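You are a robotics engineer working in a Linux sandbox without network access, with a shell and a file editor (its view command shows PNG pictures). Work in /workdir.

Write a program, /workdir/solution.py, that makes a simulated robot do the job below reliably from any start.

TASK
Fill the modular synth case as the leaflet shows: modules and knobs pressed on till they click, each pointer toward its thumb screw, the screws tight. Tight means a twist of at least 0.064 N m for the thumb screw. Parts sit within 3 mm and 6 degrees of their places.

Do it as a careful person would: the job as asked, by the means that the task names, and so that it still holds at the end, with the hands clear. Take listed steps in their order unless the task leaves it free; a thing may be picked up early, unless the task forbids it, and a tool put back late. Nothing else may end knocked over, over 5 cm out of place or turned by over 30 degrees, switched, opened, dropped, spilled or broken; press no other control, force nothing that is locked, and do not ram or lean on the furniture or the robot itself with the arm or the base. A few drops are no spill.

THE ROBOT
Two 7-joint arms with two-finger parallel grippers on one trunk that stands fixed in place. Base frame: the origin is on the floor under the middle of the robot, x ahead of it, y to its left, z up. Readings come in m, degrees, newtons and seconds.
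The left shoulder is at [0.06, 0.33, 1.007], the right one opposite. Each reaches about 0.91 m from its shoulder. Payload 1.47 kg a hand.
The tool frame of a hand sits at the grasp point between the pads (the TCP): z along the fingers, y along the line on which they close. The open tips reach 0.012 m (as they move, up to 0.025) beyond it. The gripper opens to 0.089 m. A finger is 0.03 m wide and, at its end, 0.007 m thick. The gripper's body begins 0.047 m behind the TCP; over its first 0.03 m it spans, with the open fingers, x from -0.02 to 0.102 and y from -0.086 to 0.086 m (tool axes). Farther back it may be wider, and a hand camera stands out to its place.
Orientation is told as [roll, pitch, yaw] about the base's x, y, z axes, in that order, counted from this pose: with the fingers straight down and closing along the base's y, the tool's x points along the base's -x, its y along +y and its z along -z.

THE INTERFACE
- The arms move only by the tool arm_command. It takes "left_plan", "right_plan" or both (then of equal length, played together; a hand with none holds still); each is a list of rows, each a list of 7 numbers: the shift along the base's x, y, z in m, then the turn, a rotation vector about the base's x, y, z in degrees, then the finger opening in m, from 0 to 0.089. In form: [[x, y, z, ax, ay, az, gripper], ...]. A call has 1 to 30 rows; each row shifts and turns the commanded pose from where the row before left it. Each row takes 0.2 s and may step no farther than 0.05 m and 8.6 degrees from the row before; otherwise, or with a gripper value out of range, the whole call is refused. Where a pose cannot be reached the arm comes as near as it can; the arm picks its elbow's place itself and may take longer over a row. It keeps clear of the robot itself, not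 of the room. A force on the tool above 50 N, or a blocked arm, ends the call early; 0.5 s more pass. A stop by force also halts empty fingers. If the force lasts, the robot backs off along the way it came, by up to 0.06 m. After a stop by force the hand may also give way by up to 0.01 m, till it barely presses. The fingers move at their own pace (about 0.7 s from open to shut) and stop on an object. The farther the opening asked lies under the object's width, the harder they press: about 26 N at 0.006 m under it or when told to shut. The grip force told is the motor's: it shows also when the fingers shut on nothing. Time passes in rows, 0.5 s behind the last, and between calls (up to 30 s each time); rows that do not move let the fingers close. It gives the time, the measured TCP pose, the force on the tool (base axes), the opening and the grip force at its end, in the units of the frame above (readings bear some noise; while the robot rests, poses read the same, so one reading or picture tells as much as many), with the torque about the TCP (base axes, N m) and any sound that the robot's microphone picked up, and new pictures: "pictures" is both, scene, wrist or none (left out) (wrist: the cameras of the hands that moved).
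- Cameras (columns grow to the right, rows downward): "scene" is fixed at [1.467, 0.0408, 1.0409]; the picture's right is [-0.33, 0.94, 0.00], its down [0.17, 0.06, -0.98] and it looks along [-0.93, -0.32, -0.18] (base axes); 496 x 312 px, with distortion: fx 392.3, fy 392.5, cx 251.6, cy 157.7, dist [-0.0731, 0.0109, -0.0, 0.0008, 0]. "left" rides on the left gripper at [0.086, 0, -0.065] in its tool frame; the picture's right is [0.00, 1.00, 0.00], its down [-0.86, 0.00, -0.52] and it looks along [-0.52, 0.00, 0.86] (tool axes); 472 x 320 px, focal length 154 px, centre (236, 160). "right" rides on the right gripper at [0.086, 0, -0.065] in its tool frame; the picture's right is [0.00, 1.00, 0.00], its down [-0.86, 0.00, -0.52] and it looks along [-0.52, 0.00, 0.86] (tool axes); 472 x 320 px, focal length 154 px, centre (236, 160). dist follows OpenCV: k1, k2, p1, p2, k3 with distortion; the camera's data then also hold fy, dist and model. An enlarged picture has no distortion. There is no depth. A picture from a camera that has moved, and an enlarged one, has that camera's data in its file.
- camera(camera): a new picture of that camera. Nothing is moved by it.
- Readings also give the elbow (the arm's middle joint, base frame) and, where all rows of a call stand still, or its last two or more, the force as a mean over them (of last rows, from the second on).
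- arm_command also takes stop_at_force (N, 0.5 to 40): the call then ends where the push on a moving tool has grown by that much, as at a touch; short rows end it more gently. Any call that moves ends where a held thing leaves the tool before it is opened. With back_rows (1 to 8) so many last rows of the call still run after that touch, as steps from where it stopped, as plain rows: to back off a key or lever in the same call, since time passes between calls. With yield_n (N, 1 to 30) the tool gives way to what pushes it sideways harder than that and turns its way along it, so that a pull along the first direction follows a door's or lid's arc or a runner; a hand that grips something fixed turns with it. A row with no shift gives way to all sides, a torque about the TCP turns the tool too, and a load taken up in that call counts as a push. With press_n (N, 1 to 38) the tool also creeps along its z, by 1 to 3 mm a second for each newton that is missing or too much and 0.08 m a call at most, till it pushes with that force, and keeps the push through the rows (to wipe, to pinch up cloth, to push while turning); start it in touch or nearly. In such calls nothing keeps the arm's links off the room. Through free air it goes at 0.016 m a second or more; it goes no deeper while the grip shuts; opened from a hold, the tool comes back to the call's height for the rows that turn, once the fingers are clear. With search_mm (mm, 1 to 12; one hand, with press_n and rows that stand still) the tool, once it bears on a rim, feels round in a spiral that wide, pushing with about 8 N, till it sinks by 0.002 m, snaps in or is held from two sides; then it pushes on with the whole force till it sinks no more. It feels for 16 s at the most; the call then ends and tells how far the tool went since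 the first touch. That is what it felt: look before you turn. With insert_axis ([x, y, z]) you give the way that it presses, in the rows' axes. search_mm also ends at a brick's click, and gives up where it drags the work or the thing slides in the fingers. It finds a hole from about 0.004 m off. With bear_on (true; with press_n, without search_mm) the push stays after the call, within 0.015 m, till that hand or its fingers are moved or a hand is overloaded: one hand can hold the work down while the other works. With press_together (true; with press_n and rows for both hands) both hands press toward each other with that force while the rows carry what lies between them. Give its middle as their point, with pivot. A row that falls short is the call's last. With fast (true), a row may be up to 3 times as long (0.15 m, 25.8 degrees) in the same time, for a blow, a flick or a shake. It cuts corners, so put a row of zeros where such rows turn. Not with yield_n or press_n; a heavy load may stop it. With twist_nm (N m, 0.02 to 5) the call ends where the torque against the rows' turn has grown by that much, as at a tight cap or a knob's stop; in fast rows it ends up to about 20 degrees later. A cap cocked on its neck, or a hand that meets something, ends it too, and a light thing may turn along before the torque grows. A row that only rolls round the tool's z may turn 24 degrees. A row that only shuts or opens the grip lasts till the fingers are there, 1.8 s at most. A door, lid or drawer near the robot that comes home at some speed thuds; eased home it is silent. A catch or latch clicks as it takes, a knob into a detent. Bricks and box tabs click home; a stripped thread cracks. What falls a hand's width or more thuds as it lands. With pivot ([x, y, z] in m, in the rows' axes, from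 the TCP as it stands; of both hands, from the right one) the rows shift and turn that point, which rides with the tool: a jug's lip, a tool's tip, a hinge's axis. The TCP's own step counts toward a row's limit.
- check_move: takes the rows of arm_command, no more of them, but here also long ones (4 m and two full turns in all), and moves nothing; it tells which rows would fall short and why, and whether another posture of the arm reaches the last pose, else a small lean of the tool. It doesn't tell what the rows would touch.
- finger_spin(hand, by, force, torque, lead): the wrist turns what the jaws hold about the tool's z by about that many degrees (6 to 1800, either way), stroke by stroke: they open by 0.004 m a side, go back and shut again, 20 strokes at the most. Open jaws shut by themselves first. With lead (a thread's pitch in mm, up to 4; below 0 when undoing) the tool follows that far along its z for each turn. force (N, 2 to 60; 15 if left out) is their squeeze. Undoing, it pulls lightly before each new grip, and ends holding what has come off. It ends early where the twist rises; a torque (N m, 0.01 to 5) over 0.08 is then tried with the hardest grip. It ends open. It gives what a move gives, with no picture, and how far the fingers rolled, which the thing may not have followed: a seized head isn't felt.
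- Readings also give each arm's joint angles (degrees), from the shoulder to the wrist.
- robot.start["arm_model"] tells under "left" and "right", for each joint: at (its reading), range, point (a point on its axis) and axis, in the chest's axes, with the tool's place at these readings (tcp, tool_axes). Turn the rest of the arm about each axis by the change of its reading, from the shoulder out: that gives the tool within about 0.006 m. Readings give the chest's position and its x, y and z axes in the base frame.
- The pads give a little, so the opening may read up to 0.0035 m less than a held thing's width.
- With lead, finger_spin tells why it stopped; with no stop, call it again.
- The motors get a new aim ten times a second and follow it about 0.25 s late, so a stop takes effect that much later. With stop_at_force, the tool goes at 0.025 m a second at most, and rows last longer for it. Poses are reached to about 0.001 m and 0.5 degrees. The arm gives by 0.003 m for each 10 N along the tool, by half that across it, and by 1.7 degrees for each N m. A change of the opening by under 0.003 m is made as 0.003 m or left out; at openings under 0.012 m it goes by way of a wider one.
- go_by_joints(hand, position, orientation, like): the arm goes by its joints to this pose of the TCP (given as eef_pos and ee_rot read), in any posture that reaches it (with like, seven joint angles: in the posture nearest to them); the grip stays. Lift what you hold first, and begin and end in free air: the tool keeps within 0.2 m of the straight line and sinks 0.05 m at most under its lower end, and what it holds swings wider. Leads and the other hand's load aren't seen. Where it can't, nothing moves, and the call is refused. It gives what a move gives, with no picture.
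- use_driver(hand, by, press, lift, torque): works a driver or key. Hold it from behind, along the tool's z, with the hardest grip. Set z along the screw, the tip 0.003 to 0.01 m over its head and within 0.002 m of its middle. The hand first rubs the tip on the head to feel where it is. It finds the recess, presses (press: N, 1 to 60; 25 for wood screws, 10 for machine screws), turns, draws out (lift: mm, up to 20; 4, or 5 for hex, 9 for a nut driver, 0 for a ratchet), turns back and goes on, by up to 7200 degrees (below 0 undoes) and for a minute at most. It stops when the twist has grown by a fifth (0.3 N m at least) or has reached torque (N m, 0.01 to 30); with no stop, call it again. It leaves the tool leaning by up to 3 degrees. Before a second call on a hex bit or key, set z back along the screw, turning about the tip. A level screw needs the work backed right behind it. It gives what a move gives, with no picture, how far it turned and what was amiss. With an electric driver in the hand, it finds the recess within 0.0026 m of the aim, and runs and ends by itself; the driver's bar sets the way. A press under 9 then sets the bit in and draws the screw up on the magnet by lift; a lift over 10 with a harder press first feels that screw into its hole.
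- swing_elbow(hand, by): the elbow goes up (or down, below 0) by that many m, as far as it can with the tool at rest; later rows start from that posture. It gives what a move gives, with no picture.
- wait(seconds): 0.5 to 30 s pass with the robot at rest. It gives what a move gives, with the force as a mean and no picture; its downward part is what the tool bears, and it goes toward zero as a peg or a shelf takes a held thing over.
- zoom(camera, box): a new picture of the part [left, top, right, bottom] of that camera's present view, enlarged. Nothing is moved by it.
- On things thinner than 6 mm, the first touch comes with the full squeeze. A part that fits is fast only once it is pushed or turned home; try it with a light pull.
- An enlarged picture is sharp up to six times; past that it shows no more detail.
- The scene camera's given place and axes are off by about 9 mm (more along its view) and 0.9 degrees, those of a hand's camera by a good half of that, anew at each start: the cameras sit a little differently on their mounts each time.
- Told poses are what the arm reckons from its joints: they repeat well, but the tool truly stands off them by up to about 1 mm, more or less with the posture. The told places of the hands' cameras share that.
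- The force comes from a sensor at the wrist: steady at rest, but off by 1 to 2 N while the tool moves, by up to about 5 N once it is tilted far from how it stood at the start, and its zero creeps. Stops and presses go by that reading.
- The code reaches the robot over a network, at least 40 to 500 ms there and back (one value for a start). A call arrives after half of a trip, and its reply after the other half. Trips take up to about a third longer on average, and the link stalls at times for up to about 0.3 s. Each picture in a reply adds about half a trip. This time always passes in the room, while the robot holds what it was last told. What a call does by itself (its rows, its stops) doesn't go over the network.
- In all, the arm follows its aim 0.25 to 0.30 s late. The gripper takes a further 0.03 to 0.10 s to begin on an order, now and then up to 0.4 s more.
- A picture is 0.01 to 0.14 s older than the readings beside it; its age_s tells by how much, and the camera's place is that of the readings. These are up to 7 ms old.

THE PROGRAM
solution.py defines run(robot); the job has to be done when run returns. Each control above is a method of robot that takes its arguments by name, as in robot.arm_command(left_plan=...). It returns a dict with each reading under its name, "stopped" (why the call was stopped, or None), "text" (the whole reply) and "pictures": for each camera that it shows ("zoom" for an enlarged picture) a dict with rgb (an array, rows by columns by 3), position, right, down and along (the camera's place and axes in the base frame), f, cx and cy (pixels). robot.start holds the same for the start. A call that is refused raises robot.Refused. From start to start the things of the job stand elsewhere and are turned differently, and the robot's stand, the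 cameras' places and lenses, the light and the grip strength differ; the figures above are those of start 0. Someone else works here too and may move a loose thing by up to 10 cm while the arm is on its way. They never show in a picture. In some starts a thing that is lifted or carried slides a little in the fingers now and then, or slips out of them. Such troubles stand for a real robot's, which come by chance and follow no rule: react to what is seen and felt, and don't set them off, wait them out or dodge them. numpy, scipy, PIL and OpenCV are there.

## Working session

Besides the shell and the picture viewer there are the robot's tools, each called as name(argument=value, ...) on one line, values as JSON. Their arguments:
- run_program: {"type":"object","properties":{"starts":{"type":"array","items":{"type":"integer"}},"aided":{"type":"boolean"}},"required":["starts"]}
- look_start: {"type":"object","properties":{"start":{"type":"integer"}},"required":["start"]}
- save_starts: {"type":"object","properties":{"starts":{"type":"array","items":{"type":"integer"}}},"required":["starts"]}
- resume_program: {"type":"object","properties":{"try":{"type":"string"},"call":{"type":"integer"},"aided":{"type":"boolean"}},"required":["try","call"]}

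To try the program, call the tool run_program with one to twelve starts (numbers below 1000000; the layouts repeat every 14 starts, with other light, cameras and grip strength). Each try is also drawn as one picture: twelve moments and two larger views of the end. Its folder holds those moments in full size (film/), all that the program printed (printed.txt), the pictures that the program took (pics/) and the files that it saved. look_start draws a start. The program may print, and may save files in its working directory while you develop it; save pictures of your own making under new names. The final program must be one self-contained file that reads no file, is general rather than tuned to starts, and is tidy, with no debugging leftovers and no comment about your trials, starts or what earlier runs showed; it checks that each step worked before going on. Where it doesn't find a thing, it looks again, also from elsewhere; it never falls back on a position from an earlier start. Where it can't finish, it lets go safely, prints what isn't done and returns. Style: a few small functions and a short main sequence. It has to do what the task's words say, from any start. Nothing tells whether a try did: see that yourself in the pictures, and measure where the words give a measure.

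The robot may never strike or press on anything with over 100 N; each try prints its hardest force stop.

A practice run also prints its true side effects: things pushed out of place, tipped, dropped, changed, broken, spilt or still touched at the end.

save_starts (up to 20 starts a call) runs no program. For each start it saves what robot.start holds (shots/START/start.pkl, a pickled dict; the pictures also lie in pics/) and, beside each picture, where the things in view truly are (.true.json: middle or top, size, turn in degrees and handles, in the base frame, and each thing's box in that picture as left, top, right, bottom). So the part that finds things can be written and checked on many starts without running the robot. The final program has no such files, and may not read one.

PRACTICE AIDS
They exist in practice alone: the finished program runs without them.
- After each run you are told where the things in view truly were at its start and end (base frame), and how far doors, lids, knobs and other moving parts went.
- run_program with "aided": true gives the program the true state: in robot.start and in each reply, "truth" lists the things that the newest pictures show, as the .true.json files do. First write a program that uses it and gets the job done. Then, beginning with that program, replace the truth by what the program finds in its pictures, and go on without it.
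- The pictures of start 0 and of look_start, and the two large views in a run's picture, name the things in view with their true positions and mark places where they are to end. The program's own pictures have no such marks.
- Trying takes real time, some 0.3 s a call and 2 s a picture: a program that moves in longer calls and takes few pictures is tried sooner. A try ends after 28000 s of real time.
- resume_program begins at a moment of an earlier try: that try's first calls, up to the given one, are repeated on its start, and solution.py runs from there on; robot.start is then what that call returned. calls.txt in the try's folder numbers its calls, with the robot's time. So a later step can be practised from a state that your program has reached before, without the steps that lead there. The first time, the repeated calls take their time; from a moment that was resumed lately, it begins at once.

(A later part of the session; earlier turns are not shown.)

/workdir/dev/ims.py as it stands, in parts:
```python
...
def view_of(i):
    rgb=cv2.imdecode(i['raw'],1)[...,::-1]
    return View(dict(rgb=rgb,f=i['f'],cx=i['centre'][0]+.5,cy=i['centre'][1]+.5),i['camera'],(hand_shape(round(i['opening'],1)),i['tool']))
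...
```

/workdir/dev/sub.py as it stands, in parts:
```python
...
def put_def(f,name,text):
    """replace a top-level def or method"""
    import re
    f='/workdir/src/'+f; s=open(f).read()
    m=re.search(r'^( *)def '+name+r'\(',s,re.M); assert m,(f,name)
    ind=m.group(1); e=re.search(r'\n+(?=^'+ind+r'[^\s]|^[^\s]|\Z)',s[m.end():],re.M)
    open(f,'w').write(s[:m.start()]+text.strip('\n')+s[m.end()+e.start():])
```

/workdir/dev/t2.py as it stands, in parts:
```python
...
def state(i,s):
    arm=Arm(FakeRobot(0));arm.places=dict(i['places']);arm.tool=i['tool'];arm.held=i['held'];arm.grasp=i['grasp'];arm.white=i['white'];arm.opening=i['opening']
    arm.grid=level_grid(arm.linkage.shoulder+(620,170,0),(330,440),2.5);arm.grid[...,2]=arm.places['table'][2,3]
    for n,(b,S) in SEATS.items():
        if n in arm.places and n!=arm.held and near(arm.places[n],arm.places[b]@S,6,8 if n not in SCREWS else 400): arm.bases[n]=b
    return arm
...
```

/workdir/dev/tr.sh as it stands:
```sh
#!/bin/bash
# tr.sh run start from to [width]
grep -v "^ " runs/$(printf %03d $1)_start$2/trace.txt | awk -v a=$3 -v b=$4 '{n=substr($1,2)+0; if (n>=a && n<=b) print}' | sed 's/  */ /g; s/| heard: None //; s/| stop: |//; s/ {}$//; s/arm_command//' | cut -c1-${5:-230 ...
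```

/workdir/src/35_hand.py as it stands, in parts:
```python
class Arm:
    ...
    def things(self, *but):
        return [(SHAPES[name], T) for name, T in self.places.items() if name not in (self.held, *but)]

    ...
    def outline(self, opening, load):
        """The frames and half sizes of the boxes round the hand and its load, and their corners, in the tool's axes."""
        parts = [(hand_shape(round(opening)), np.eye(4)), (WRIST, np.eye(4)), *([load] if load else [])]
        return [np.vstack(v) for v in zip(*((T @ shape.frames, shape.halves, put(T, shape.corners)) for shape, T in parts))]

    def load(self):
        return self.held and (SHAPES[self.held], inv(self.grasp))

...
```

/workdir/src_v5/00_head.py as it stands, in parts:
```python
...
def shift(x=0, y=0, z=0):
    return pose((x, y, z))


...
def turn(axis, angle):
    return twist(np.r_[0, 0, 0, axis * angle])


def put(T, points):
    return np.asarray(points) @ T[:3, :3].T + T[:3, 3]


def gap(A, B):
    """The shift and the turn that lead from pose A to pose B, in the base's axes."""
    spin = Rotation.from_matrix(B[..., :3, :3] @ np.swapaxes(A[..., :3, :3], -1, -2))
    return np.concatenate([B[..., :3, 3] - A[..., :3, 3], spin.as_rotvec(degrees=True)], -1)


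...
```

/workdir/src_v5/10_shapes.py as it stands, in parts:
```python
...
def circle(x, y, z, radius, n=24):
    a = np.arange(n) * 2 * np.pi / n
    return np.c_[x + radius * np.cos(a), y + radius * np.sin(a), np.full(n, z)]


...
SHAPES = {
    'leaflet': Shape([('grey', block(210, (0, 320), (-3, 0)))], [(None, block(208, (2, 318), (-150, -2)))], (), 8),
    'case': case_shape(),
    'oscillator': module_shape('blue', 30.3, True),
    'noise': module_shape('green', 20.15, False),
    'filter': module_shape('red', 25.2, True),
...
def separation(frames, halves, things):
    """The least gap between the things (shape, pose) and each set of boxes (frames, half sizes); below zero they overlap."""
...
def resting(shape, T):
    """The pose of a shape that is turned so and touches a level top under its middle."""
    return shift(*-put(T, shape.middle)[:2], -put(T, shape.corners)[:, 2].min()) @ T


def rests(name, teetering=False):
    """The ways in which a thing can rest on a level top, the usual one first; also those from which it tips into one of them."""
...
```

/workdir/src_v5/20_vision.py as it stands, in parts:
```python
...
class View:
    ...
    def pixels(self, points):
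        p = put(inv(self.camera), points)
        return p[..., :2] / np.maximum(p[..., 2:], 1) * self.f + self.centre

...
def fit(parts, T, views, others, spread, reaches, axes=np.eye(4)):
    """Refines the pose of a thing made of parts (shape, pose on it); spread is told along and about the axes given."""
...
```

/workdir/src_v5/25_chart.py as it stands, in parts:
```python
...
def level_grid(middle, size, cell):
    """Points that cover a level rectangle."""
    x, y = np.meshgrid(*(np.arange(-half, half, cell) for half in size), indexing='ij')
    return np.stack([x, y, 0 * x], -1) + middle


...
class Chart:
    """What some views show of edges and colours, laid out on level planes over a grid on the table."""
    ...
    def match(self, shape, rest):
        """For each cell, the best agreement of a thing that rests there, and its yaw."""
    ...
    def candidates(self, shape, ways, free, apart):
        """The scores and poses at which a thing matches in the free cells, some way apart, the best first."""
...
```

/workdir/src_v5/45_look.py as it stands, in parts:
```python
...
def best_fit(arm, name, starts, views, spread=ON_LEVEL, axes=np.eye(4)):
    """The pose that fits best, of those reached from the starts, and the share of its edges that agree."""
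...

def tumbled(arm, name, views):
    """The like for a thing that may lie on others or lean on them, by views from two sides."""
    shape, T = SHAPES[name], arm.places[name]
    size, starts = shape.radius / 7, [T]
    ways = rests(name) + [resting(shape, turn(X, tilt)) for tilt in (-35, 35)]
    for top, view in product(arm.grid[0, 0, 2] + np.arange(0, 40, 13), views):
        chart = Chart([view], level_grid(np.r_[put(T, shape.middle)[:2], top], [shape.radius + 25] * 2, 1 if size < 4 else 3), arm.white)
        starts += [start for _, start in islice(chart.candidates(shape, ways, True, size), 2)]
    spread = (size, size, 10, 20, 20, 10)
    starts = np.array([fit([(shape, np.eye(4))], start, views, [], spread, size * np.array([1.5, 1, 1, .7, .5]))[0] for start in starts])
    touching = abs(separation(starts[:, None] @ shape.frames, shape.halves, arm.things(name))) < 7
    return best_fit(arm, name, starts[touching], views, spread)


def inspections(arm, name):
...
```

View /workdir/pics/b.png

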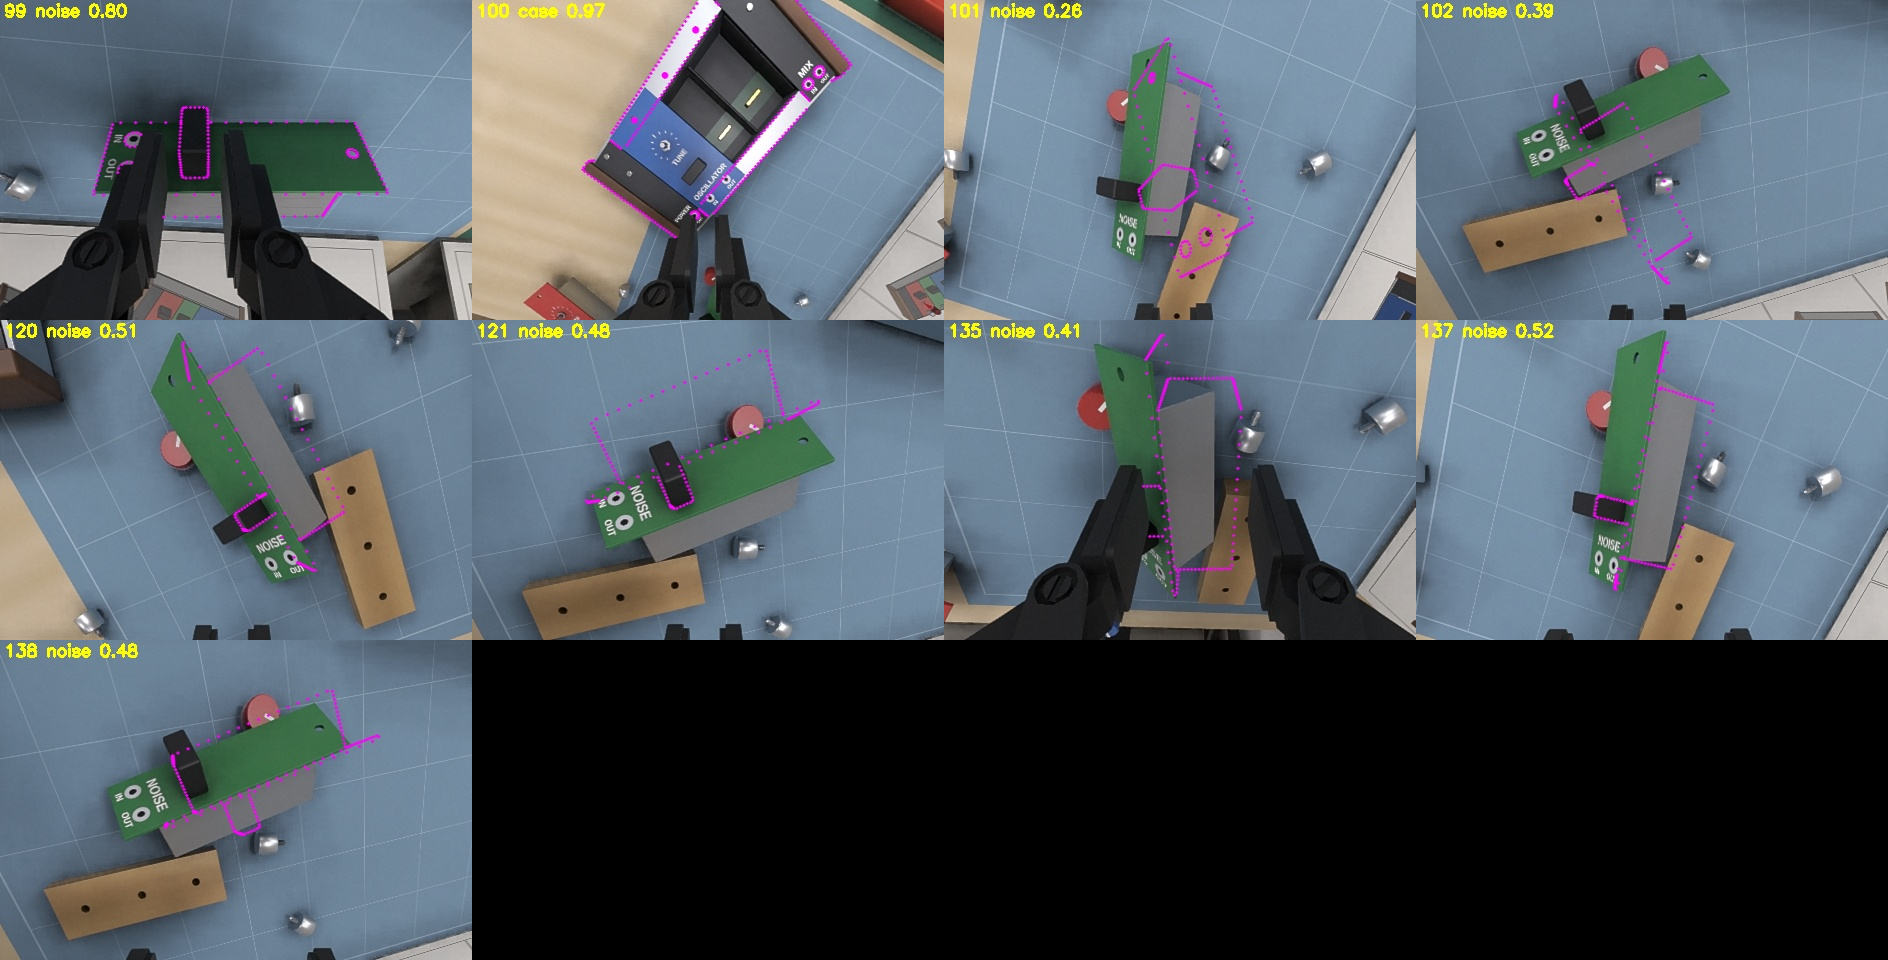

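View /workdir/pics/a.png

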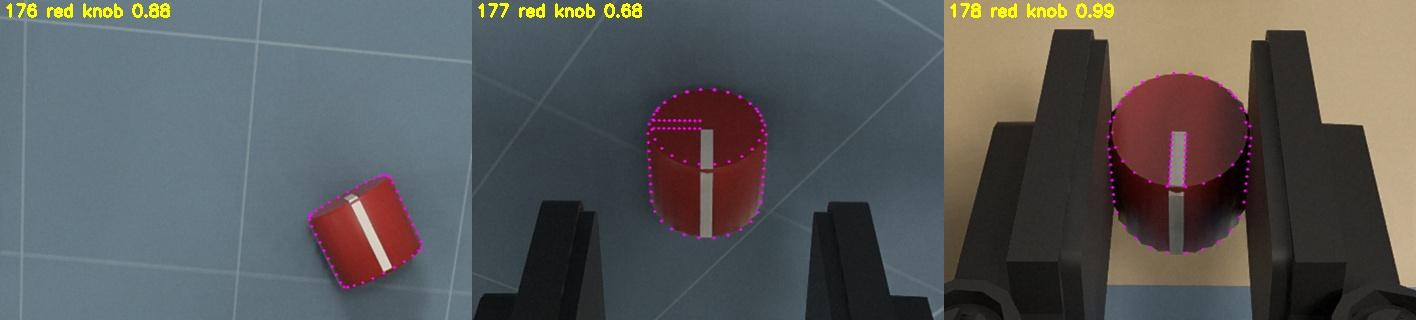

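```bash
cd /workdir; grep -l "leant" runs/02[3-9]*/trace.txt runs/03*/trace.txt; F='locate\|let_go\|yield_n\|SWING\|go_by'; dev/tr.sh 32 113 224 294 200 | grep -v "$F" | cut -c1-150 | head -24; echo; dev/tr.sh 32 135 232 300 200 | grep -v "$F" | cut -c1-150 | head -30; echo; dev/tr.sh 32 138 232 262 200 | grep -v "$F" | cut -c1-150 | head -14; echo; dev/tr.sh 32 112 275 300 200 | grep -v "$F" | cut -c1-150 | head -10; echo; dev/tr.sh 32 116 625 660 200 | grep -v "$F" | cut -c1-150 | head -10
```

```text
runs/024_start16/trace.txt
runs/027_start32/trace.txt
runs/032_start120/trace.txt
[228 t446] fit 122 screw 2 0.85 [529.7 -60.9 737. ] d [ 1.6 0.5 -0. 0.2 0.2 0.8]
[228 t446] plan screw 2 w16 c0.35 t10@-60 > t75@-90 block [ 524.7 -254.2 769.6] True 4.7s
[235 t460] fit 123 screw 2 0.97 [530.1 -61.2 737.1] d [ 0.4 -0.3 0.1 -0. -0. -0.3]
[236 t462] *  {'stop_at_force': 3} | stop: stopped in row 6 : touch F [0.5, -0.2, 0.5] T [0.02, 0.14, -0.01] p [0.5197, -0.0436, 0.7715] w 0.0253 q [2
[236 t462] !! TROUBLE the hand met something on its way to the screw 2
[236 t462] recover q [ 20. 31. 16. 110. -27. 44. -66.]
[240 t468] stand screw 2 q [ 19. 29. 18. 110. -25. 46. -68.]
[249 t481] fit 124 block 1.00 [ 524.9 -272.1 736.8] d [ 0.2 -0.3 0.1 -0. -0. -0. ]
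[254 t489] fit 125 screw 2 0.93 [529.9 -61. 736.9] d [-0.2 0.2 -0.1 0. 0. 0.2]
[254 t489] plan screw 2 w16 c0.35 t10@-60 > t75@-75 block [ 520.4 -255.1 769.7] True 4.6s
[261 t503] fit 126 screw 2 0.95 [530.1 -61.3 737.1] d [ 0.3 -0.3 0.2 0. -0. -0.2]
[262 t506] *  {'stop_at_force': 3} | stop: stopped in row 7 : touch F [0.9, -0.4, -0.1] T [0.05, 0.13, -0.03] p [0.5201, -0.0445, 0.7694] w 0.0253 q [
[262 t506] !! TROUBLE the hand met something on its way to the screw 2
[262 t506] recover q [ 25. 31. 10. 110. -24. 42. -68.]
[266 t511] stand screw 2 q [ 25. 28. 11. 110. -22. 45. -69.]
[275 t525] fit 127 block 1.00 [ 525. -272. 736.8] d [ 0.1 0. -0.1 0. -0. -0. ]
[280 t533] fit 128 screw 2 0.87 [529.9 -60.9 736.9] d [-0.3 0.4 -0.2 0. 0. 0.2]
[280 t533] plan screw 2 w16 c0.35 t10@-60 > t75@-105 block [ 493.5 -255.1 769.6] True 2.8s
[287 t546] fit 129 screw 2 0.96 [530.1 -61.3 737. ] d [ 0.3 -0.4 0.1 0. 0. -0.2]
[288 t550] *  {'stop_at_force': 3} | stop: stopped in row 10 : touch F [0.5, -0.4, 1.0] T [0.02, 0.15, -0.02] p [0.5205, -0.0442, 0.7573] w 0.0253 q [
[294 t558] *  {} | stop: stopped in row 4 : the held thing left the tool F [1.0, -0.1, 0.2] T [0.02, 0.14, -0.08] p [0.5099, -0.1093, 0.7822] w 0.0 q 
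[294 t558] !! TROUBLE a move was stopped in row 4 (right hand): the held thing left the tool; the commanded pose is now the measured one
[294 t558] recover q [ 40. 32. -7. 105. -19. 61. -15.]

[244 t433] fit 122 screw 1 0.94 [ 731. -410.3 737.4] d [ 0.1 0.3 0. 0. -0. -0. ]
[245 t436] *  {'stop_at_force': 3} | stop: stopped in row 9 : touch F [0.0, 0.0, -0.9] T [0.01, 0.02, 0.0] p [0.7122, -0.4131, 0.7571] w 0.0252 q [-0.
[253 t448] fit 123 screw 1 held 0.92 [ 560.8 -371.7 790.8] d [-0.1 1.2 0.4 4.3 0. 0.4]
[255 t451] fit 124 block 0.96 [ 524.6 -372.1 736.9] d [-0. -0.8 -0. 0. 0. -0.1]
[256 t451] fit 125 screw 1 held 0.94 [ 560.5 -371.1 772.8] d [-0. 0.1 0.2 0.1 0.2 -0. ]
[258 t455] *  {'stop_at_force': 3} | stop: stopped in row 6 : touch F [-0.3, 0.6, -0.2] T [-0.13, -0.02, 0.11] p [0.5597, -0.3541, 0.7709] w 0.0156 q 
[258 t455] !! TROUBLE the screw 1 did not get into the block
[258 t455] recover q [ 38. 55. -18. 97. -53. 83. 148.]
[265 t469] *  {'stop_at_force': 3} | stop: stopped in row 9 : touch F [0.1, -0.4, -0.4] T [0.04, 0.01, 0.01] p [0.7138, -0.4121, 0.757] w 0.0156 q [0.
[268 t473] stand screw 1 q [ 1. 46. -11. 84. 13. 47. 158.]
[274 t483] fit 126 block 1.00 [ 524.6 -371.7 736.6] d [ 0.1 0.4 -0.3 -0. -0. 0.1]
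[279 t491] fit 127 screw 1 0.89 [ 731. -411.4 737.1] d [-0.4 -1.5 0.1 -0.3 -0.1 -0.1]
[279 t491] plan screw 1 w16 c0.35 t10@6 > t75@-90 block [ 560.6 -354.1 769.5] True 3.4s
[291 t512] fit 128 screw 1 0.35 [ 731.2 -411.2 737.1] d [ 0.2 0.2 0. -0. 0. 0. ]
[291 t512] !! TROUBLE the screw 1 is no longer where it was
[291 t512] recover q [ -4. 41. -4. 90. 8. 39. 160.]
[295 t517] stand screw 1 q [ -4. 39. -5. 90. 8. 42. 161.]

[249 t435] fit 118 screw 1 held 0.89 [ 561.6 -173.2 780.4] d [ 0.1 -0.1 0.1 -0. 0.1 -1. ]
[251 t437] fit 119 block 1.00 [ 525.5 -172.4 737.1] d [ 0.6 -0.2 0. 0. 0. 0.1]
[252 t437] fit 120 screw 1 held 0.88 [ 561.7 -173. 772.8] d [ 0. 0. 0.1 0.1 -0. -0.8]
[254 t441] *  {'stop_at_force': 3} | stop: stopped in row 5 : touch F [0.1, -0.8, 0.3] T [0.03, 0.03, 0.04] p [0.5562, -0.1563, 0.7793] w 0.0159 q [53
[254 t441] !! TROUBLE the screw 1 did not get into the block
[254 t441] recover q [ 54. 57. -13. 87. -51. 87. 143.]
[258 t446] stand screw 1 q [ 54. 53. -14. 89. -51. 88. 142.]

[285 t528] fit 127 screw 2 held 0.91 [ 525.3 -372.5 780.2] d [ 0.1 -0.2 0.3 -0.7 -0.1 0.2]
[287 t530] fit 128 block 0.40 [ 525.8 -372.2 737.3] d [ 0.3 0. -0. -0. -0. -1. ]
[287 t530] !! TROUBLE the block is no longer where it was
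[287 t530] recover q [ 42. 45. -21. 109. -51. 78. 148.]

[628 t1544] fit 178 red knob 0.95 [ 600.3 -246.5 738. ] d [-2.1 -1.6 -0.5 0. 0. -4.3]
[628 t1544] plan red knob w20 c0.75 t0@159 > t0@138 filter [ 697.4 -164.3 798.8] True 1.2s
[633 t1553] fit 179 red knob 0.97 [ 600.5 -246.4 738. ] d [0.1 0.1 0. 0. 0. 0. ]
[641 t1566] fit 180 red knob held 0.39 [ 697.9 -164.5 807.9] d [-0.2 -0.2 -5.1 -5. 10.4 11.4]
[641 t1566] !! TROUBLE the red knob does not sit well in the fingers
[641 t1566] recover q [ 14. 46. 1. 73. -1. 62. -12.]
[647 t1579] *  {'stop_at_force': 3} | stop: stopped in row 16 : touch F [-0.5, 0.7, 0.0] T [-0.08, -0.15, -0.04] p [0.6007, -0.2463, 0.7528] w 0.0168 
[656 t1593] fit 181 case 0.99 [ 670.1 -118.6 750.8] d [-0. 0.1 0.2 -0. -0. -0.1]
[656 t1593] push_on red knob q [ 37. 22. -10. 104. -12. 46. 62.]
[660 t1600] fit 182 red knob 0.92 [ 601.8 -246.6 737.9] d [ 1. -0.3 4.3 0.2 0.1 -3.5]
```

```bash
cd /workdir; python - <<'E'
import pickle,cv2,numpy as np
def get(run,s,n):
    for i in pickle.load(open(f'runs/{run:03d}_start{s}/ims.pkl','rb')):
        if i['n']==n: return cv2.imdecode(i['jpg'],1)
L=[get(32,112,128),get(32,135,128),get(32,135,125),get(32,138,120),get(32,116,180),get(32,113,123),get(32,113,122),get(32,138,119)]
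cv2.imwrite('pics/a.png',np.vstack([np.hstack(L[:4]),np.hstack(L[4:])]))
E
grep -h "leant" runs/024_start16/trace.txt runs/027_start32/trace.txt | grep -v "^ " | sed 's/F \[.*p \[/p [/' | cut -c1-330
```

```text
[645 t1276]   * arm_command {} | stop: stopped in row 24 : the arm was blocked (forearm on something outside) | heard: None p [0.3456, -0.4167, 0.8389] w 0.0696 q [14.3, -36.1, -41.9, 170.4, -44.1, 31.2, -30.2] {'the right forearm leant on something, up to 64 N': '', 'hardest press of base, trunk or arm so far': '64 N', 'stops s
[132 t266]   * arm_command {} | stop: stopped in row 6 : the arm was blocked (forearm on something outside) | heard: None p [0.5551, -0.1131, 0.8491] w 0.0213 q [-19.1, 27.9, 29.4, 114.6, 49.6, 51.7, -110.0] {'the right forearm leant on something, up to 55 N': '', 'hardest press of base, trunk or arm so far': '55 N', 'stops so f
```

View /workdir/pics/a.png

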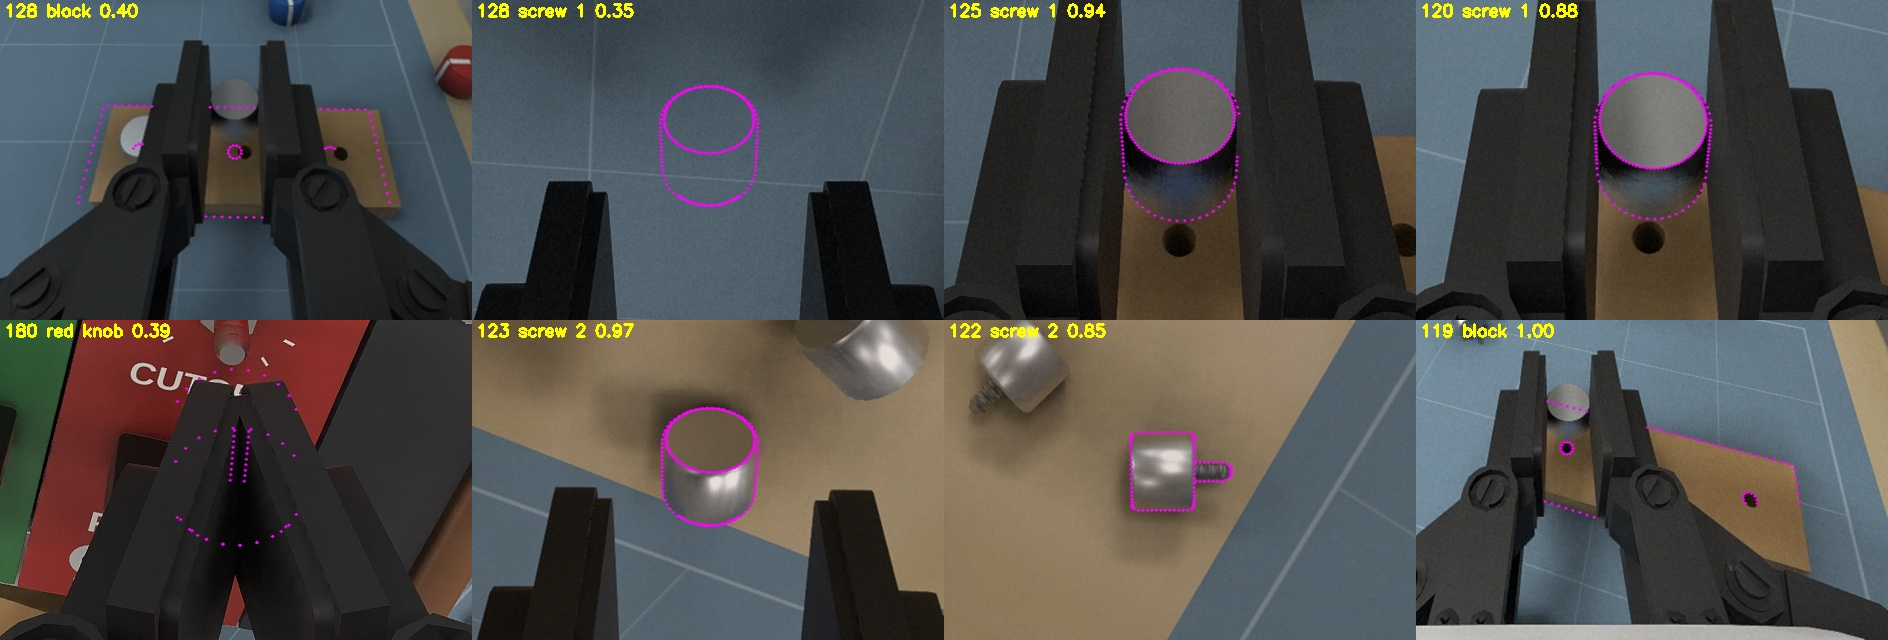

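```bash
cd /workdir; python - <<'E'
import pickle,numpy as np
np.set_printoptions(precision=0,suppress=True)
for i in pickle.load(open('runs/032_start113/ims.pkl','rb')):
    if i['n'] in(110,122): print({k:v[:3,3] for k,v in i['places'].items() if 'screw' in k or 'knob' in k})
E
F='locate\|let_go\|yield_n\|SWING\|go_by'; dev/tr.sh 32 113 130 228 200 | grep "plan\|fit.*screw" | cut -c1-150 | head -24; dev/tr.sh 32 113 294 400 200 | grep "plan\|fit.*screw" | grep -v held| cut -c1-150 | head -12
```

```text
{'blue knob': array([ 772., -342.,  729.]), 'red knob': array([ 707., -345.,  729.]), 'screw 1': array([ 476., -328.,  737.]), 'screw 2': array([ 592., -326.,  737.]), 'screw 3': array([ 956., -378.,  737.])}
{'blue knob': array([ 772., -342.,  729.]), 'red knob': array([ 707., -345.,  729.]), 'screw 1': array([ 561., -272.,  745.]), 'screw 2': array([529., -64., 737.]), 'screw 3': array([ 956., -378.,  737.])}
[159 t304] fit 113 screw 1 0.85 [ 474.6 -331. 736.9] d [-0.3 -1.1 -0.2 -0. 0. -1.2]
[159 t304] plan screw 1 w16 c0.35 t10@63 > t75@-75 block [ 556.3 -254.8 769.4] True 7.6s
[165 t319] fit 114 screw 1 0.93 [ 475.2 -330.6 737.1] d [ 0.6 0.4 0.2 -0. 0. 0.5]
[175 t336] fit 115 screw 1 held 0.90 [ 562. -271.9 779. ] d [ 0.1 -0.3 -0.6 0. 0.2 -0. ]
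[180 t340] fit 117 screw 1 held 0.90 [ 560.8 -271.8 772.3] d [ 0. -0. 0. 0. 0. -0.3]
[196 t366] fit 119 screw 2 0.81 [ 588.4 -328. 737. ] d [-1.5 -0.6 -0.1 0. -0. 1.2]
[196 t366] plan screw 2 w16 c1.00 t0@39 > t0@0 table [526.6 -57.7 757.1] False 112.3s
[202 t405] fit 120 screw 2 0.88 [ 588.3 -328.1 737.1] d [-0.1 -0.1 0.1 -0. 0. 0.2]
[215 t427] fit 121 screw 2 held 0.93 [528.7 -61.1 764.9] d [ 0.1 -0. 2.4 -0.2 -0.2 -0.5]
[228 t446] fit 122 screw 2 0.85 [529.7 -60.9 737. ] d [ 1.6 0.5 -0. 0.2 0.2 0.8]
[228 t446] plan screw 2 w16 c0.35 t10@-60 > t75@-90 block [ 524.7 -254.2 769.6] True 4.7s
[311 t583] fit 131 screw 2 0.25 [ 501.7 -131.1 739.9] d [ 0. 0.8 -0. -0. -0. -3.5]
[316 t591] fit 132 screw 2 0.24 [ 501.3 -132.1 739.9] d [-0.4 -0.3 -0. -0. 0. 1. ]
[342 t639] fit 133 screw 2 0.81 [ 475.7 -176. 736.9] d [ 0.8 3.9 -2.5 -86. -41.9 -59.3]
[342 t639] plan screw 2 w16 c0.35 t10@78 > t75@-90 block [ 489.4 -253.9 769.5] True 2.7s
[347 t650] fit 134 screw 2 0.93 [ 476.3 -175.3 737. ] d [ 0.6 0.7 0.1 0. -0. 0.9]
[377 t697] fit 139 screw 3 0.39 [ 957.1 -382.3 736.8] d [ -0.3 -2.4 -0.3 -0. 0. -64.5]
[382 t705] fit 140 screw 3 0.32 [ 955.7 -382.5 739.4] d [ -1.7 -2.6 2.3 11.3 103.1 88. ]
```

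```bash
cd /workdir; python - <<'E'
import re,glob
for f in sorted(glob.glob('runs/0[23]*/trace.txt')):
    if int(f[5:8])<25: continue
    prev=None;out=[]
    L=[l for l in open(f) if re.match(r'\[\d+ t\d+\] ',l)]
    fits=[]
    for k,l in enumerate(L):
        m=re.match(r'\[(\d+) t\d+\]\s+fit (\d+) (oscillator|noise|filter|blue knob|red knob)\s+([\d.]+) (\[.*?\])',l)
        if m: fits.append((k,int(m[1]),int(m[2]),m[3],float(m[4]),m[5]))
    for a,b,c in zip(fits,fits[1:],fits[2:]):
        if b[1]==c[1] and a[1]<b[1] and c[2]==b[2]+1==a[2]+2 and a[3]==b[3]==c[3]:
            before=''.join(L[max(0,a[0]-22):a[0]])
            if 'TROUBLE' in before and 'survey' not in before: out.append((a[2],c[3][:4],c[4],re.sub(r'\s+',' ',c[5])))
    if out: print(f[5:-10],out[:3])
E
```

```text
025_start14 [(379, 'filt', 0.95, '[ 645.6 -226.9 754. ]')]
025_start16 [(167, 'osci', 0.86, '[734.6 -15.1 774. ]'), (172, 'osci', 0.85, '[735.1 -15.7 774.1]'), (177, 'osci', 0.86, '[734.7 -15.9 773.8]')]
025_start17 [(84, 'osci', 0.66, '[692.1 -76.8 794.6]'), (139, 'osci', 0.7, '[692.2 -76.7 794.2]')]
025_start20 [(58, 'nois', 0.93, '[ 914.8 -258.2 753.8]'), (63, 'nois', 0.77, '[ 937.5 -314. 752.8]'), (76, 'filt', 0.96, '[552.7 -30.7 754.6]')]
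025_start25 [(54, 'osci', 0.87, '[ 697.2 -205.8 798.7]'), (58, 'osci', 0.9, '[ 697.5 -206. 798.5]'), (73, 'nois', 0.42, '[ 769.6 -153.7 754.8]')]
027_start14 [(105, 'nois', 0.96, '[ 658.2 -256.4 753.1]'), (118, 'filt', 0.88, '[ 772.5 -256.4 777.9]')]
027_start17 [(203, 'blue', 0.47, '[ 612.4 -140.9 803.7]'), (205, 'blue', 0.4, '[ 597.9 -126. 777.8]'), (229, 'red ', 0.62, '[ 699.9 -175.3 781.8]')]
027_start20 [(177, 'blue', 0.4, '[ 722.3 -309.4 741. ]'), (179, 'blue', 0.34, '[ 776.3 -197.7 778.7]')]
027_start22 [(93, 'osci', 0.95, '[ 578.8 -150.2 754.7]'), (127, 'nois', 0.85, '[618.3 -22.7 752.3]')]
027_start32 [(123, 'nois', 0.57, '[559. -77.3 747.4]'), (125, 'nois', 0.53, '[587.9 -77.5 749.2]'), (147, 'nois', 0.88, '[592.5 -36.7 750. ]')]
027_start37 [(96, 'osci', 0.43, '[ 690.5 -274.4 800.6]'), (98, 'osci', 0.38, '[ 526.1 -237.9 758.5]'), (131, 'osci', 0.4, '[ 692.7 -287.7 820.5]')]
029_start102 [(103, 'nois', 0.47, '[885.1 -60.9 755.2]'), (105, 'nois', 0.38, '[955.7 -92.5 750. ]'), (130, 'nois', 0.79, '[ 679.8 -118.6 792.3]')]
031_start102 [(106, 'nois', 0.9, '[ 847.5 -155.8 749.6]')]
031_start110 [(125, 'blue', 0.3, '[398.6 -85.4 736.2]'), (127, 'blue', 0.63, '[520.3 -7.3 778.8]')]
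032_start120 [(197, 'red ', 0.21, '[ 524.1 -295.1 759.3]'), (199, 'red ', 0.43, '[ 988.5 -327.4 737.9]')]
032_start123 [(108, 'filt', 0.99, '[ 591.4 -154.1 754.7]')]
032_start124 [(101, 'nois', 0.64, '[ 594.9 -125.8 756.6]'), (103, 'nois', 0.28, '[ 956.2 -112.9 749. ]'), (137, 'nois', 0.57, '[ 596. -127.1 759.3]')]
```

```bash
cd /workdir/dev; cat > t25.py <<'E'
from t2 import *
import time
cases=[(25,14,379),(25,16,167),(25,17,84),(25,20,58),(25,25,54),(27,14,105),(27,14,118),(27,22,93),(27,22,127),(27,32,147),(27,37,96),(27,37,131),(29,102,130),(32,123,108),(32,124,101),(32,124,137)]
part=int(sys.argv[1]);tiles=[]
for run,s,n in cases[part::2]:
    I=ims(run,s);a,b=I[n],I[n+1];arm=state(a,s);name=a['name'];arm.bases.pop(name,None)
    t=time.time();views=[view_of(a),view_of(b)]
    T,share=tumbled(arm,name,views)
    if T is None: print(run,s,n,None);continue
    print(run,s,n,name,round(share,2),put(T,SHAPES[name].middle).round(),'up',T[2,:3].round(2),round(time.time()-t),flush=True)
    v=views[0];im=np.ascontiguousarray(v.rgb.astype(np.uint8))
    for u,w in v.pixels(put(T,outline(SHAPES[name],T,v.camera[:3,3],[v.hand])[:,0])): cv2.circle(im,(int(u),int(w)),1,(255,0,255),-1)
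    cv2.putText(im,f'{run}_{s} {n} {share:.2f}',(4,16),0,.55,(255,255,0),2);tiles.append(im[...,::-1])
while len(tiles)%4: tiles.append(0*tiles[0])
cv2.imwrite(f'/workdir/pics/t25_{part}.png',np.vstack([np.hstack(tiles[k:k+4]) for k in range(0,len(tiles),4)]))
E
cd /workdir; python - <<'E'
import sys; sys.path.insert(0,'dev')
from sub import *
put_def('45_look.py','tumbled','''def tumbled(arm, name, views):
    """The like for a thing that may lie on others or lean on them, by views from two sides."""
    shape, T = SHAPES[name], arm.places[name]
    size, starts = shape.radius / 7, [T]
    ways = rests(name) + [resting(shape, turn(*tilt)) for tilt in ((X, 35), (X, -35), (Y, 45), (Y, -45), (Y, 140), (Y, -140), (Y, 180))]
    for top, view in product(arm.grid[0, 0, 2] + np.arange(0, 40, 13), views):
        chart = Chart([view], level_grid(np.r_[put(T, shape.middle)[:2], top], [shape.radius + 25] * 2, 1 if size < 4 else 3), arm.white)
        found = [sighting for way in ways for sighting in islice(chart.candidates(shape, [way], True, size), 1)]
        starts += [start for _, start in sorted(found, key=lambda sighting: -sighting[0])[:5]]
    spread = (size, size, 10, 20, 20, 10)
    starts = np.array([fit([(shape, np.eye(4))], start, views, [], spread, size * np.array([1.5, 1, 1, .7, .5]))[0] for start in starts])
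    touching = abs(separation(starts[:, None] @ shape.frames, shape.halves, arm.things(name))) < 7
    return best_fit(arm, name, starts[touching], views, spread)
''')
E
cd dev; export OMP_NUM_THREADS=1; python t25.py 0 > /tmp/a0 2>&1 & python t25.py 1 > /tmp/a1 2>&1; wait; cat /tmp/a0 /tmp/a1; cd ..; python -c "
import cv2,numpy as np
cv2.imwrite('pics/a.png',np.vstack([cv2.imread(f'pics/t25_{k}.png') for k in (0,1)]))"
```

```text
25 14 379 filter 0.99 [ 646. -227.  754.] up [0.01 0.   1.  ] 9
25 17 84 oscillator 0.75 [692. -77. 795.] up [-0.02 -0.02  1.  ] 8
25 25 54 oscillator 0.89 [ 697. -206.  799.] up [-0.  0.  1.] 8
27 14 118 filter 0.78 [ 773. -256.  780.] up [-0.92 -0.36  0.12] 8
27 22 127 noise 0.89 [619. -23. 750.] up [-1.   -0.01  0.09] 9
27 37 96 oscillator 0.38 [ 719. -276.  807.] up [-0.12  0.56  0.82] 8
29 102 130 noise 0.78 [ 680. -119.  792.] up [ 0.13 -0.18  0.97] 9
32 124 101 noise 0.97 [ 592. -112.  758.] up [0.78 0.01 0.63] 8
25 16 167 oscillator 0.81 [735. -15. 774.] up [0.02 0.52 0.86] 9
25 20 58 noise 0.89 [ 915. -258.  754.] up [-0.01  0.01  1.  ] 8
27 14 105 noise 0.96 [ 658. -256.  754.] up [-0.01  0.01  1.  ] 8
27 22 93 oscillator 0.93 [ 579. -150.  755.] up [-0.01  0.    1.  ] 8
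27 32 147 noise 0.89 [592. -37. 749.] up [-1.   -0.01  0.08] 8
27 37 131 oscillator 0.41 [ 681. -266.  792.] up [ 0.53 -0.14  0.83] 8
32 123 108 filter 1.0 [ 591. -154.  755.] up [-0.  0.  1.] 9
32 124 137 noise 0.55 [ 594. -124.  757.] up [1.   0.   0.06] 8
```

View /workdir/pics/a.png

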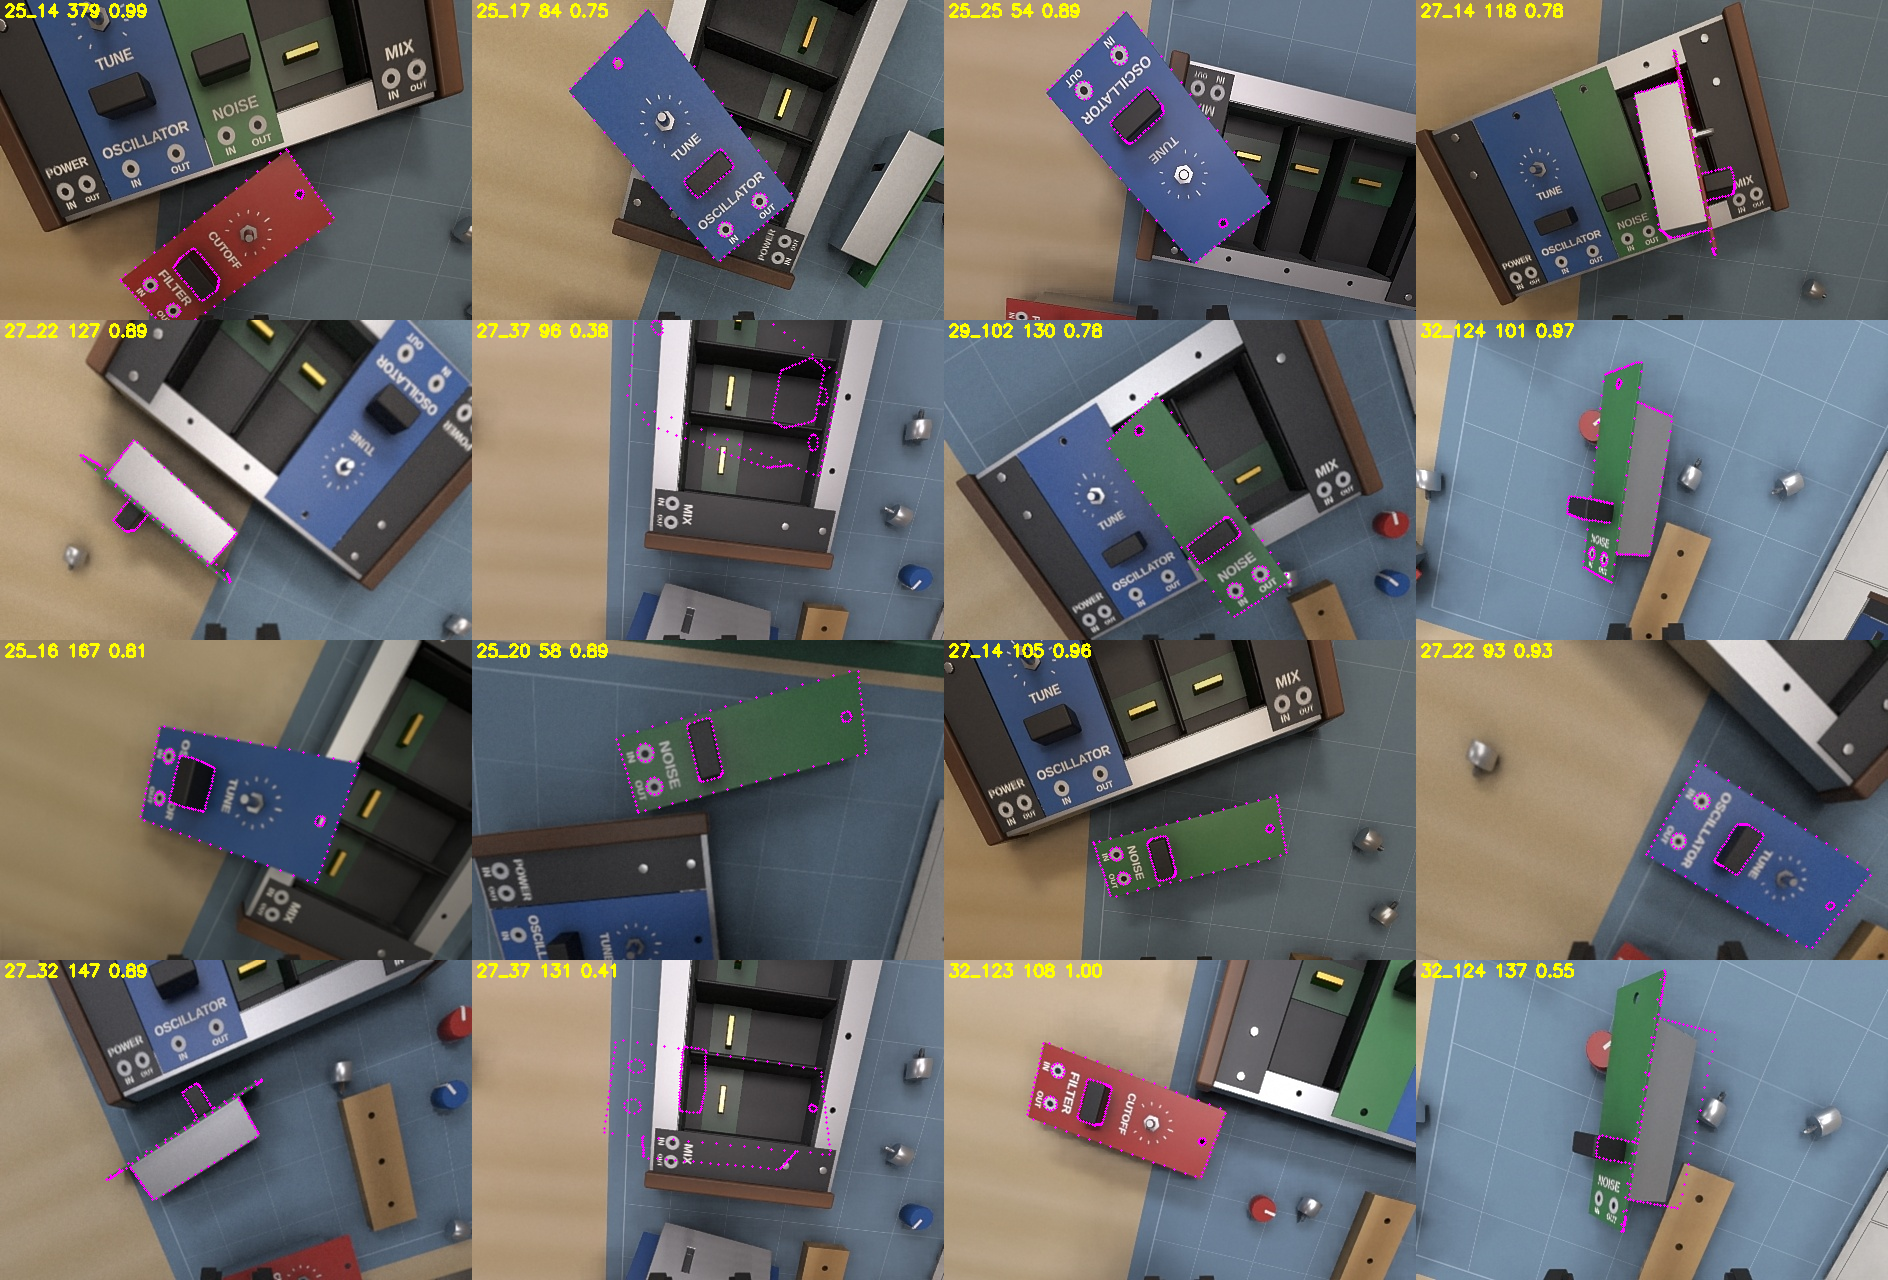

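```bash
cd /workdir/dev; cat > t26.py <<'E'
from t2 import *
I=ims(32,124);a,b=I[101],I[102];arm=state(a,124);name='noise'
T0,_=tumbled(arm,name,[view_of(a),view_of(b)])
a,b=I[137],I[138];arm=state(a,124);views=[view_of(a),view_of(b)];shape=SHAPES[name];T=arm.places[name];size=shape.radius/7
print(best_fit(arm,name,[T0],views,(size,size,10,20,20,10))[1], separation(T0[None,None]@shape.frames,shape.halves,arm.things(name)))
M=shift(*shape.middle)
ways = rests(name) + [resting(shape, turn(*tilt)) for tilt in ((X, 35), (X, -35), (Y, 45), (Y, -45), (Y, 140), (Y, -140), (Y, 180))]
for top, view in product(arm.grid[0, 0, 2] + np.arange(0, 27, 13), views):
    chart = Chart([view], level_grid(np.r_[put(T, shape.middle)[:2], top], [shape.radius + 25] * 2, 3), arm.white)
    out=[]
    for k,way in enumerate(ways):
        for sc,S in islice(chart.candidates(shape,[way],True,size),1):
            F,sh=fit([(shape, np.eye(4))], S, views, [], (size, size, 10, 20, 20, 10), size * np.array([1.5, 1, 1, .7, .5]))
            d=gap(S@M,T0@M);e=gap(F@M,T0@M)
            if norm(d[3:])<60: out.append(f'w{k} {sc:.2f} {norm(d[:3]):.0f}/{norm(d[3:]):.0f}>{norm(e[:3]):.0f}/{norm(e[3:]):.0f}')
    print(round(top),out)
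E
OMP_NUM_THREADS=1 python t26.py
```

```text
0.9429556 [-8.74]
729 ['w0 0.20 11/51>10/51', 'w2 0.35 15/34>15/35', 'w3 0.10 19/59>14/59', 'w4 0.14 22/59>17/54', 'w6 0.39 2/6>0/0']
729 ['w0 0.23 9/51>10/49', 'w2 0.22 14/35>14/36', 'w6 0.38 2/6>0/0']
742 ['w0 0.15 11/51>8/39', 'w2 0.34 14/34>13/33', 'w3 0.09 45/59>39/57', 'w6 0.26 15/6>0/0']
742 ['w0 0.18 14/51>10/50', 'w2 0.21 4/37>10/31', 'w3 0.11 32/59>18/56', 'w4 0.18 32/60>25/56', 'w6 0.31 15/6>0/0']
755 ['w0 0.11 23/51>10/51', 'w2 0.30 21/34>14/39', 'w6 0.17 28/6>1/0']
755 ['w0 0.15 26/51>12/54', 'w2 0.19 17/35>6/32', 'w3 0.09 44/59>51/64', 'w6 0.20 28/6>1/0']
```

```bash
cd /workdir; grep -h "fit.*block" runs/032_start112/trace.txt | sed 's/  */ /g' | cut -c1-110; dev/tr.sh 32 112 250 290 200 | grep -v "locate\|let_go\|yield_n" | cut -c1-170 | tail -14
```

```text
[41 t66] fit 38 block 0.78 [ 523. -373.7 735.7] d 
[41 t66] fit 39 block 0.78 [ 523. -373.7 735.7] d 
[41 t66] fit 82 block 0.86 [ 525.2 -372.3 738. ] d 
[41 t66] fit 83 block 0.86 [ 525.2 -372.3 738. ] d 
[203 t381] fit 118 block 1.00 [ 525.5 -372.1 737.3] d [ 0.6 0.5 -0. -0. 0. 0. ]
[241 t450] fit 122 block 0.98 [ 525. -372.2 737.3] d [-0.5 -0.1 -0. -0. 0. -0.1]
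[254 t470] fit 124 block 1.00 [ 525.5 -372.3 737.4] d [ 0.5 -0.1 0. 0. -0. 0.2]
[287 t530] fit 128 block 0.40 [ 525.8 -372.2 737.3] d [ 0.3 0. -0. -0. -0. -1. ]
[316 t582] fit 129 block 1.00 [ 522.3 -371.5 737.5] d [-3.1 0.8 0.1 -0. 0. -0.6]
[349 t640] fit 133 block 0.98 [ 522.4 -371.7 737.4] d [ 0.1 -0.3 -0.1 -0. 0. 0.4]
[361 t658] fit 135 block 1.00 [ 523.1 -371.2 737.5] d [ 0.7 0.5 0. 0. -0. 0.1]
[390 t710] fit 139 block 0.97 [ 522.6 -371.2 737.4] d [-0.6 -0. -0.1 0. 0. 0.1]
[254 t470] fit 124 block 1.00 [ 525.5 -372.3 737.4] d [ 0.5 -0.1 0. 0. -0. 0.2]
[259 t479] fit 125 screw 2 0.81 [ 579.2 -420.2 737.5] d [-0.7 -0.1 0.3 -0. -0. 3. ]
[259 t479] plan screw 2 w16 c0.35 t10@-74 > t75@-90 block [ 525.4 -354.8 770.2] True 11.3s
[267 t496] fit 126 screw 2 0.93 [ 578.9 -420.4 737.6] d [-0.3 -0.1 0.1 -0. -0. -0.3]
[268 t499] *  {'stop_at_force': 3} | stop: stopped in row 9 : touch F [0.2, 0.3, 0.9] T [-0.01, -0.03, 0.0] p [0.5729, -0.402, 0.7577] w 0.025 q [1.5, 26.8, -7.4, 120.9, 
[279 t517] SWING [ 40. 31. -30. 116. -28. 62. 38.] [ 17. 28. -5. 115. -40. 68. 46.] dev 7.0 room 17.0 leaf 100.0
[279 t519] * go_by_joints {} | stop: F [-0.2, 0.1, 0.2] T [0.06, -0.04, 0.02] p [0.5071, -0.3686, 0.7978] w 0.016 q [17.5, 28.0, -5.2, 115.1, -39.8, 68.0, 45.5]
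[285 t528] fit 127 screw 2 held 0.91 [ 525.3 -372.5 780.2] d [ 0.1 -0.2 0.3 -0.7 -0.1 0.2]
[287 t530] fit 128 block 0.40 [ 525.8 -372.2 737.3] d [ 0.3 0. -0. -0. -0. -1. ]
[287 t530] !! TROUBLE the block is no longer where it was
[287 t530] recover q [ 42. 45. -21. 109. -51. 78. 148.]
```

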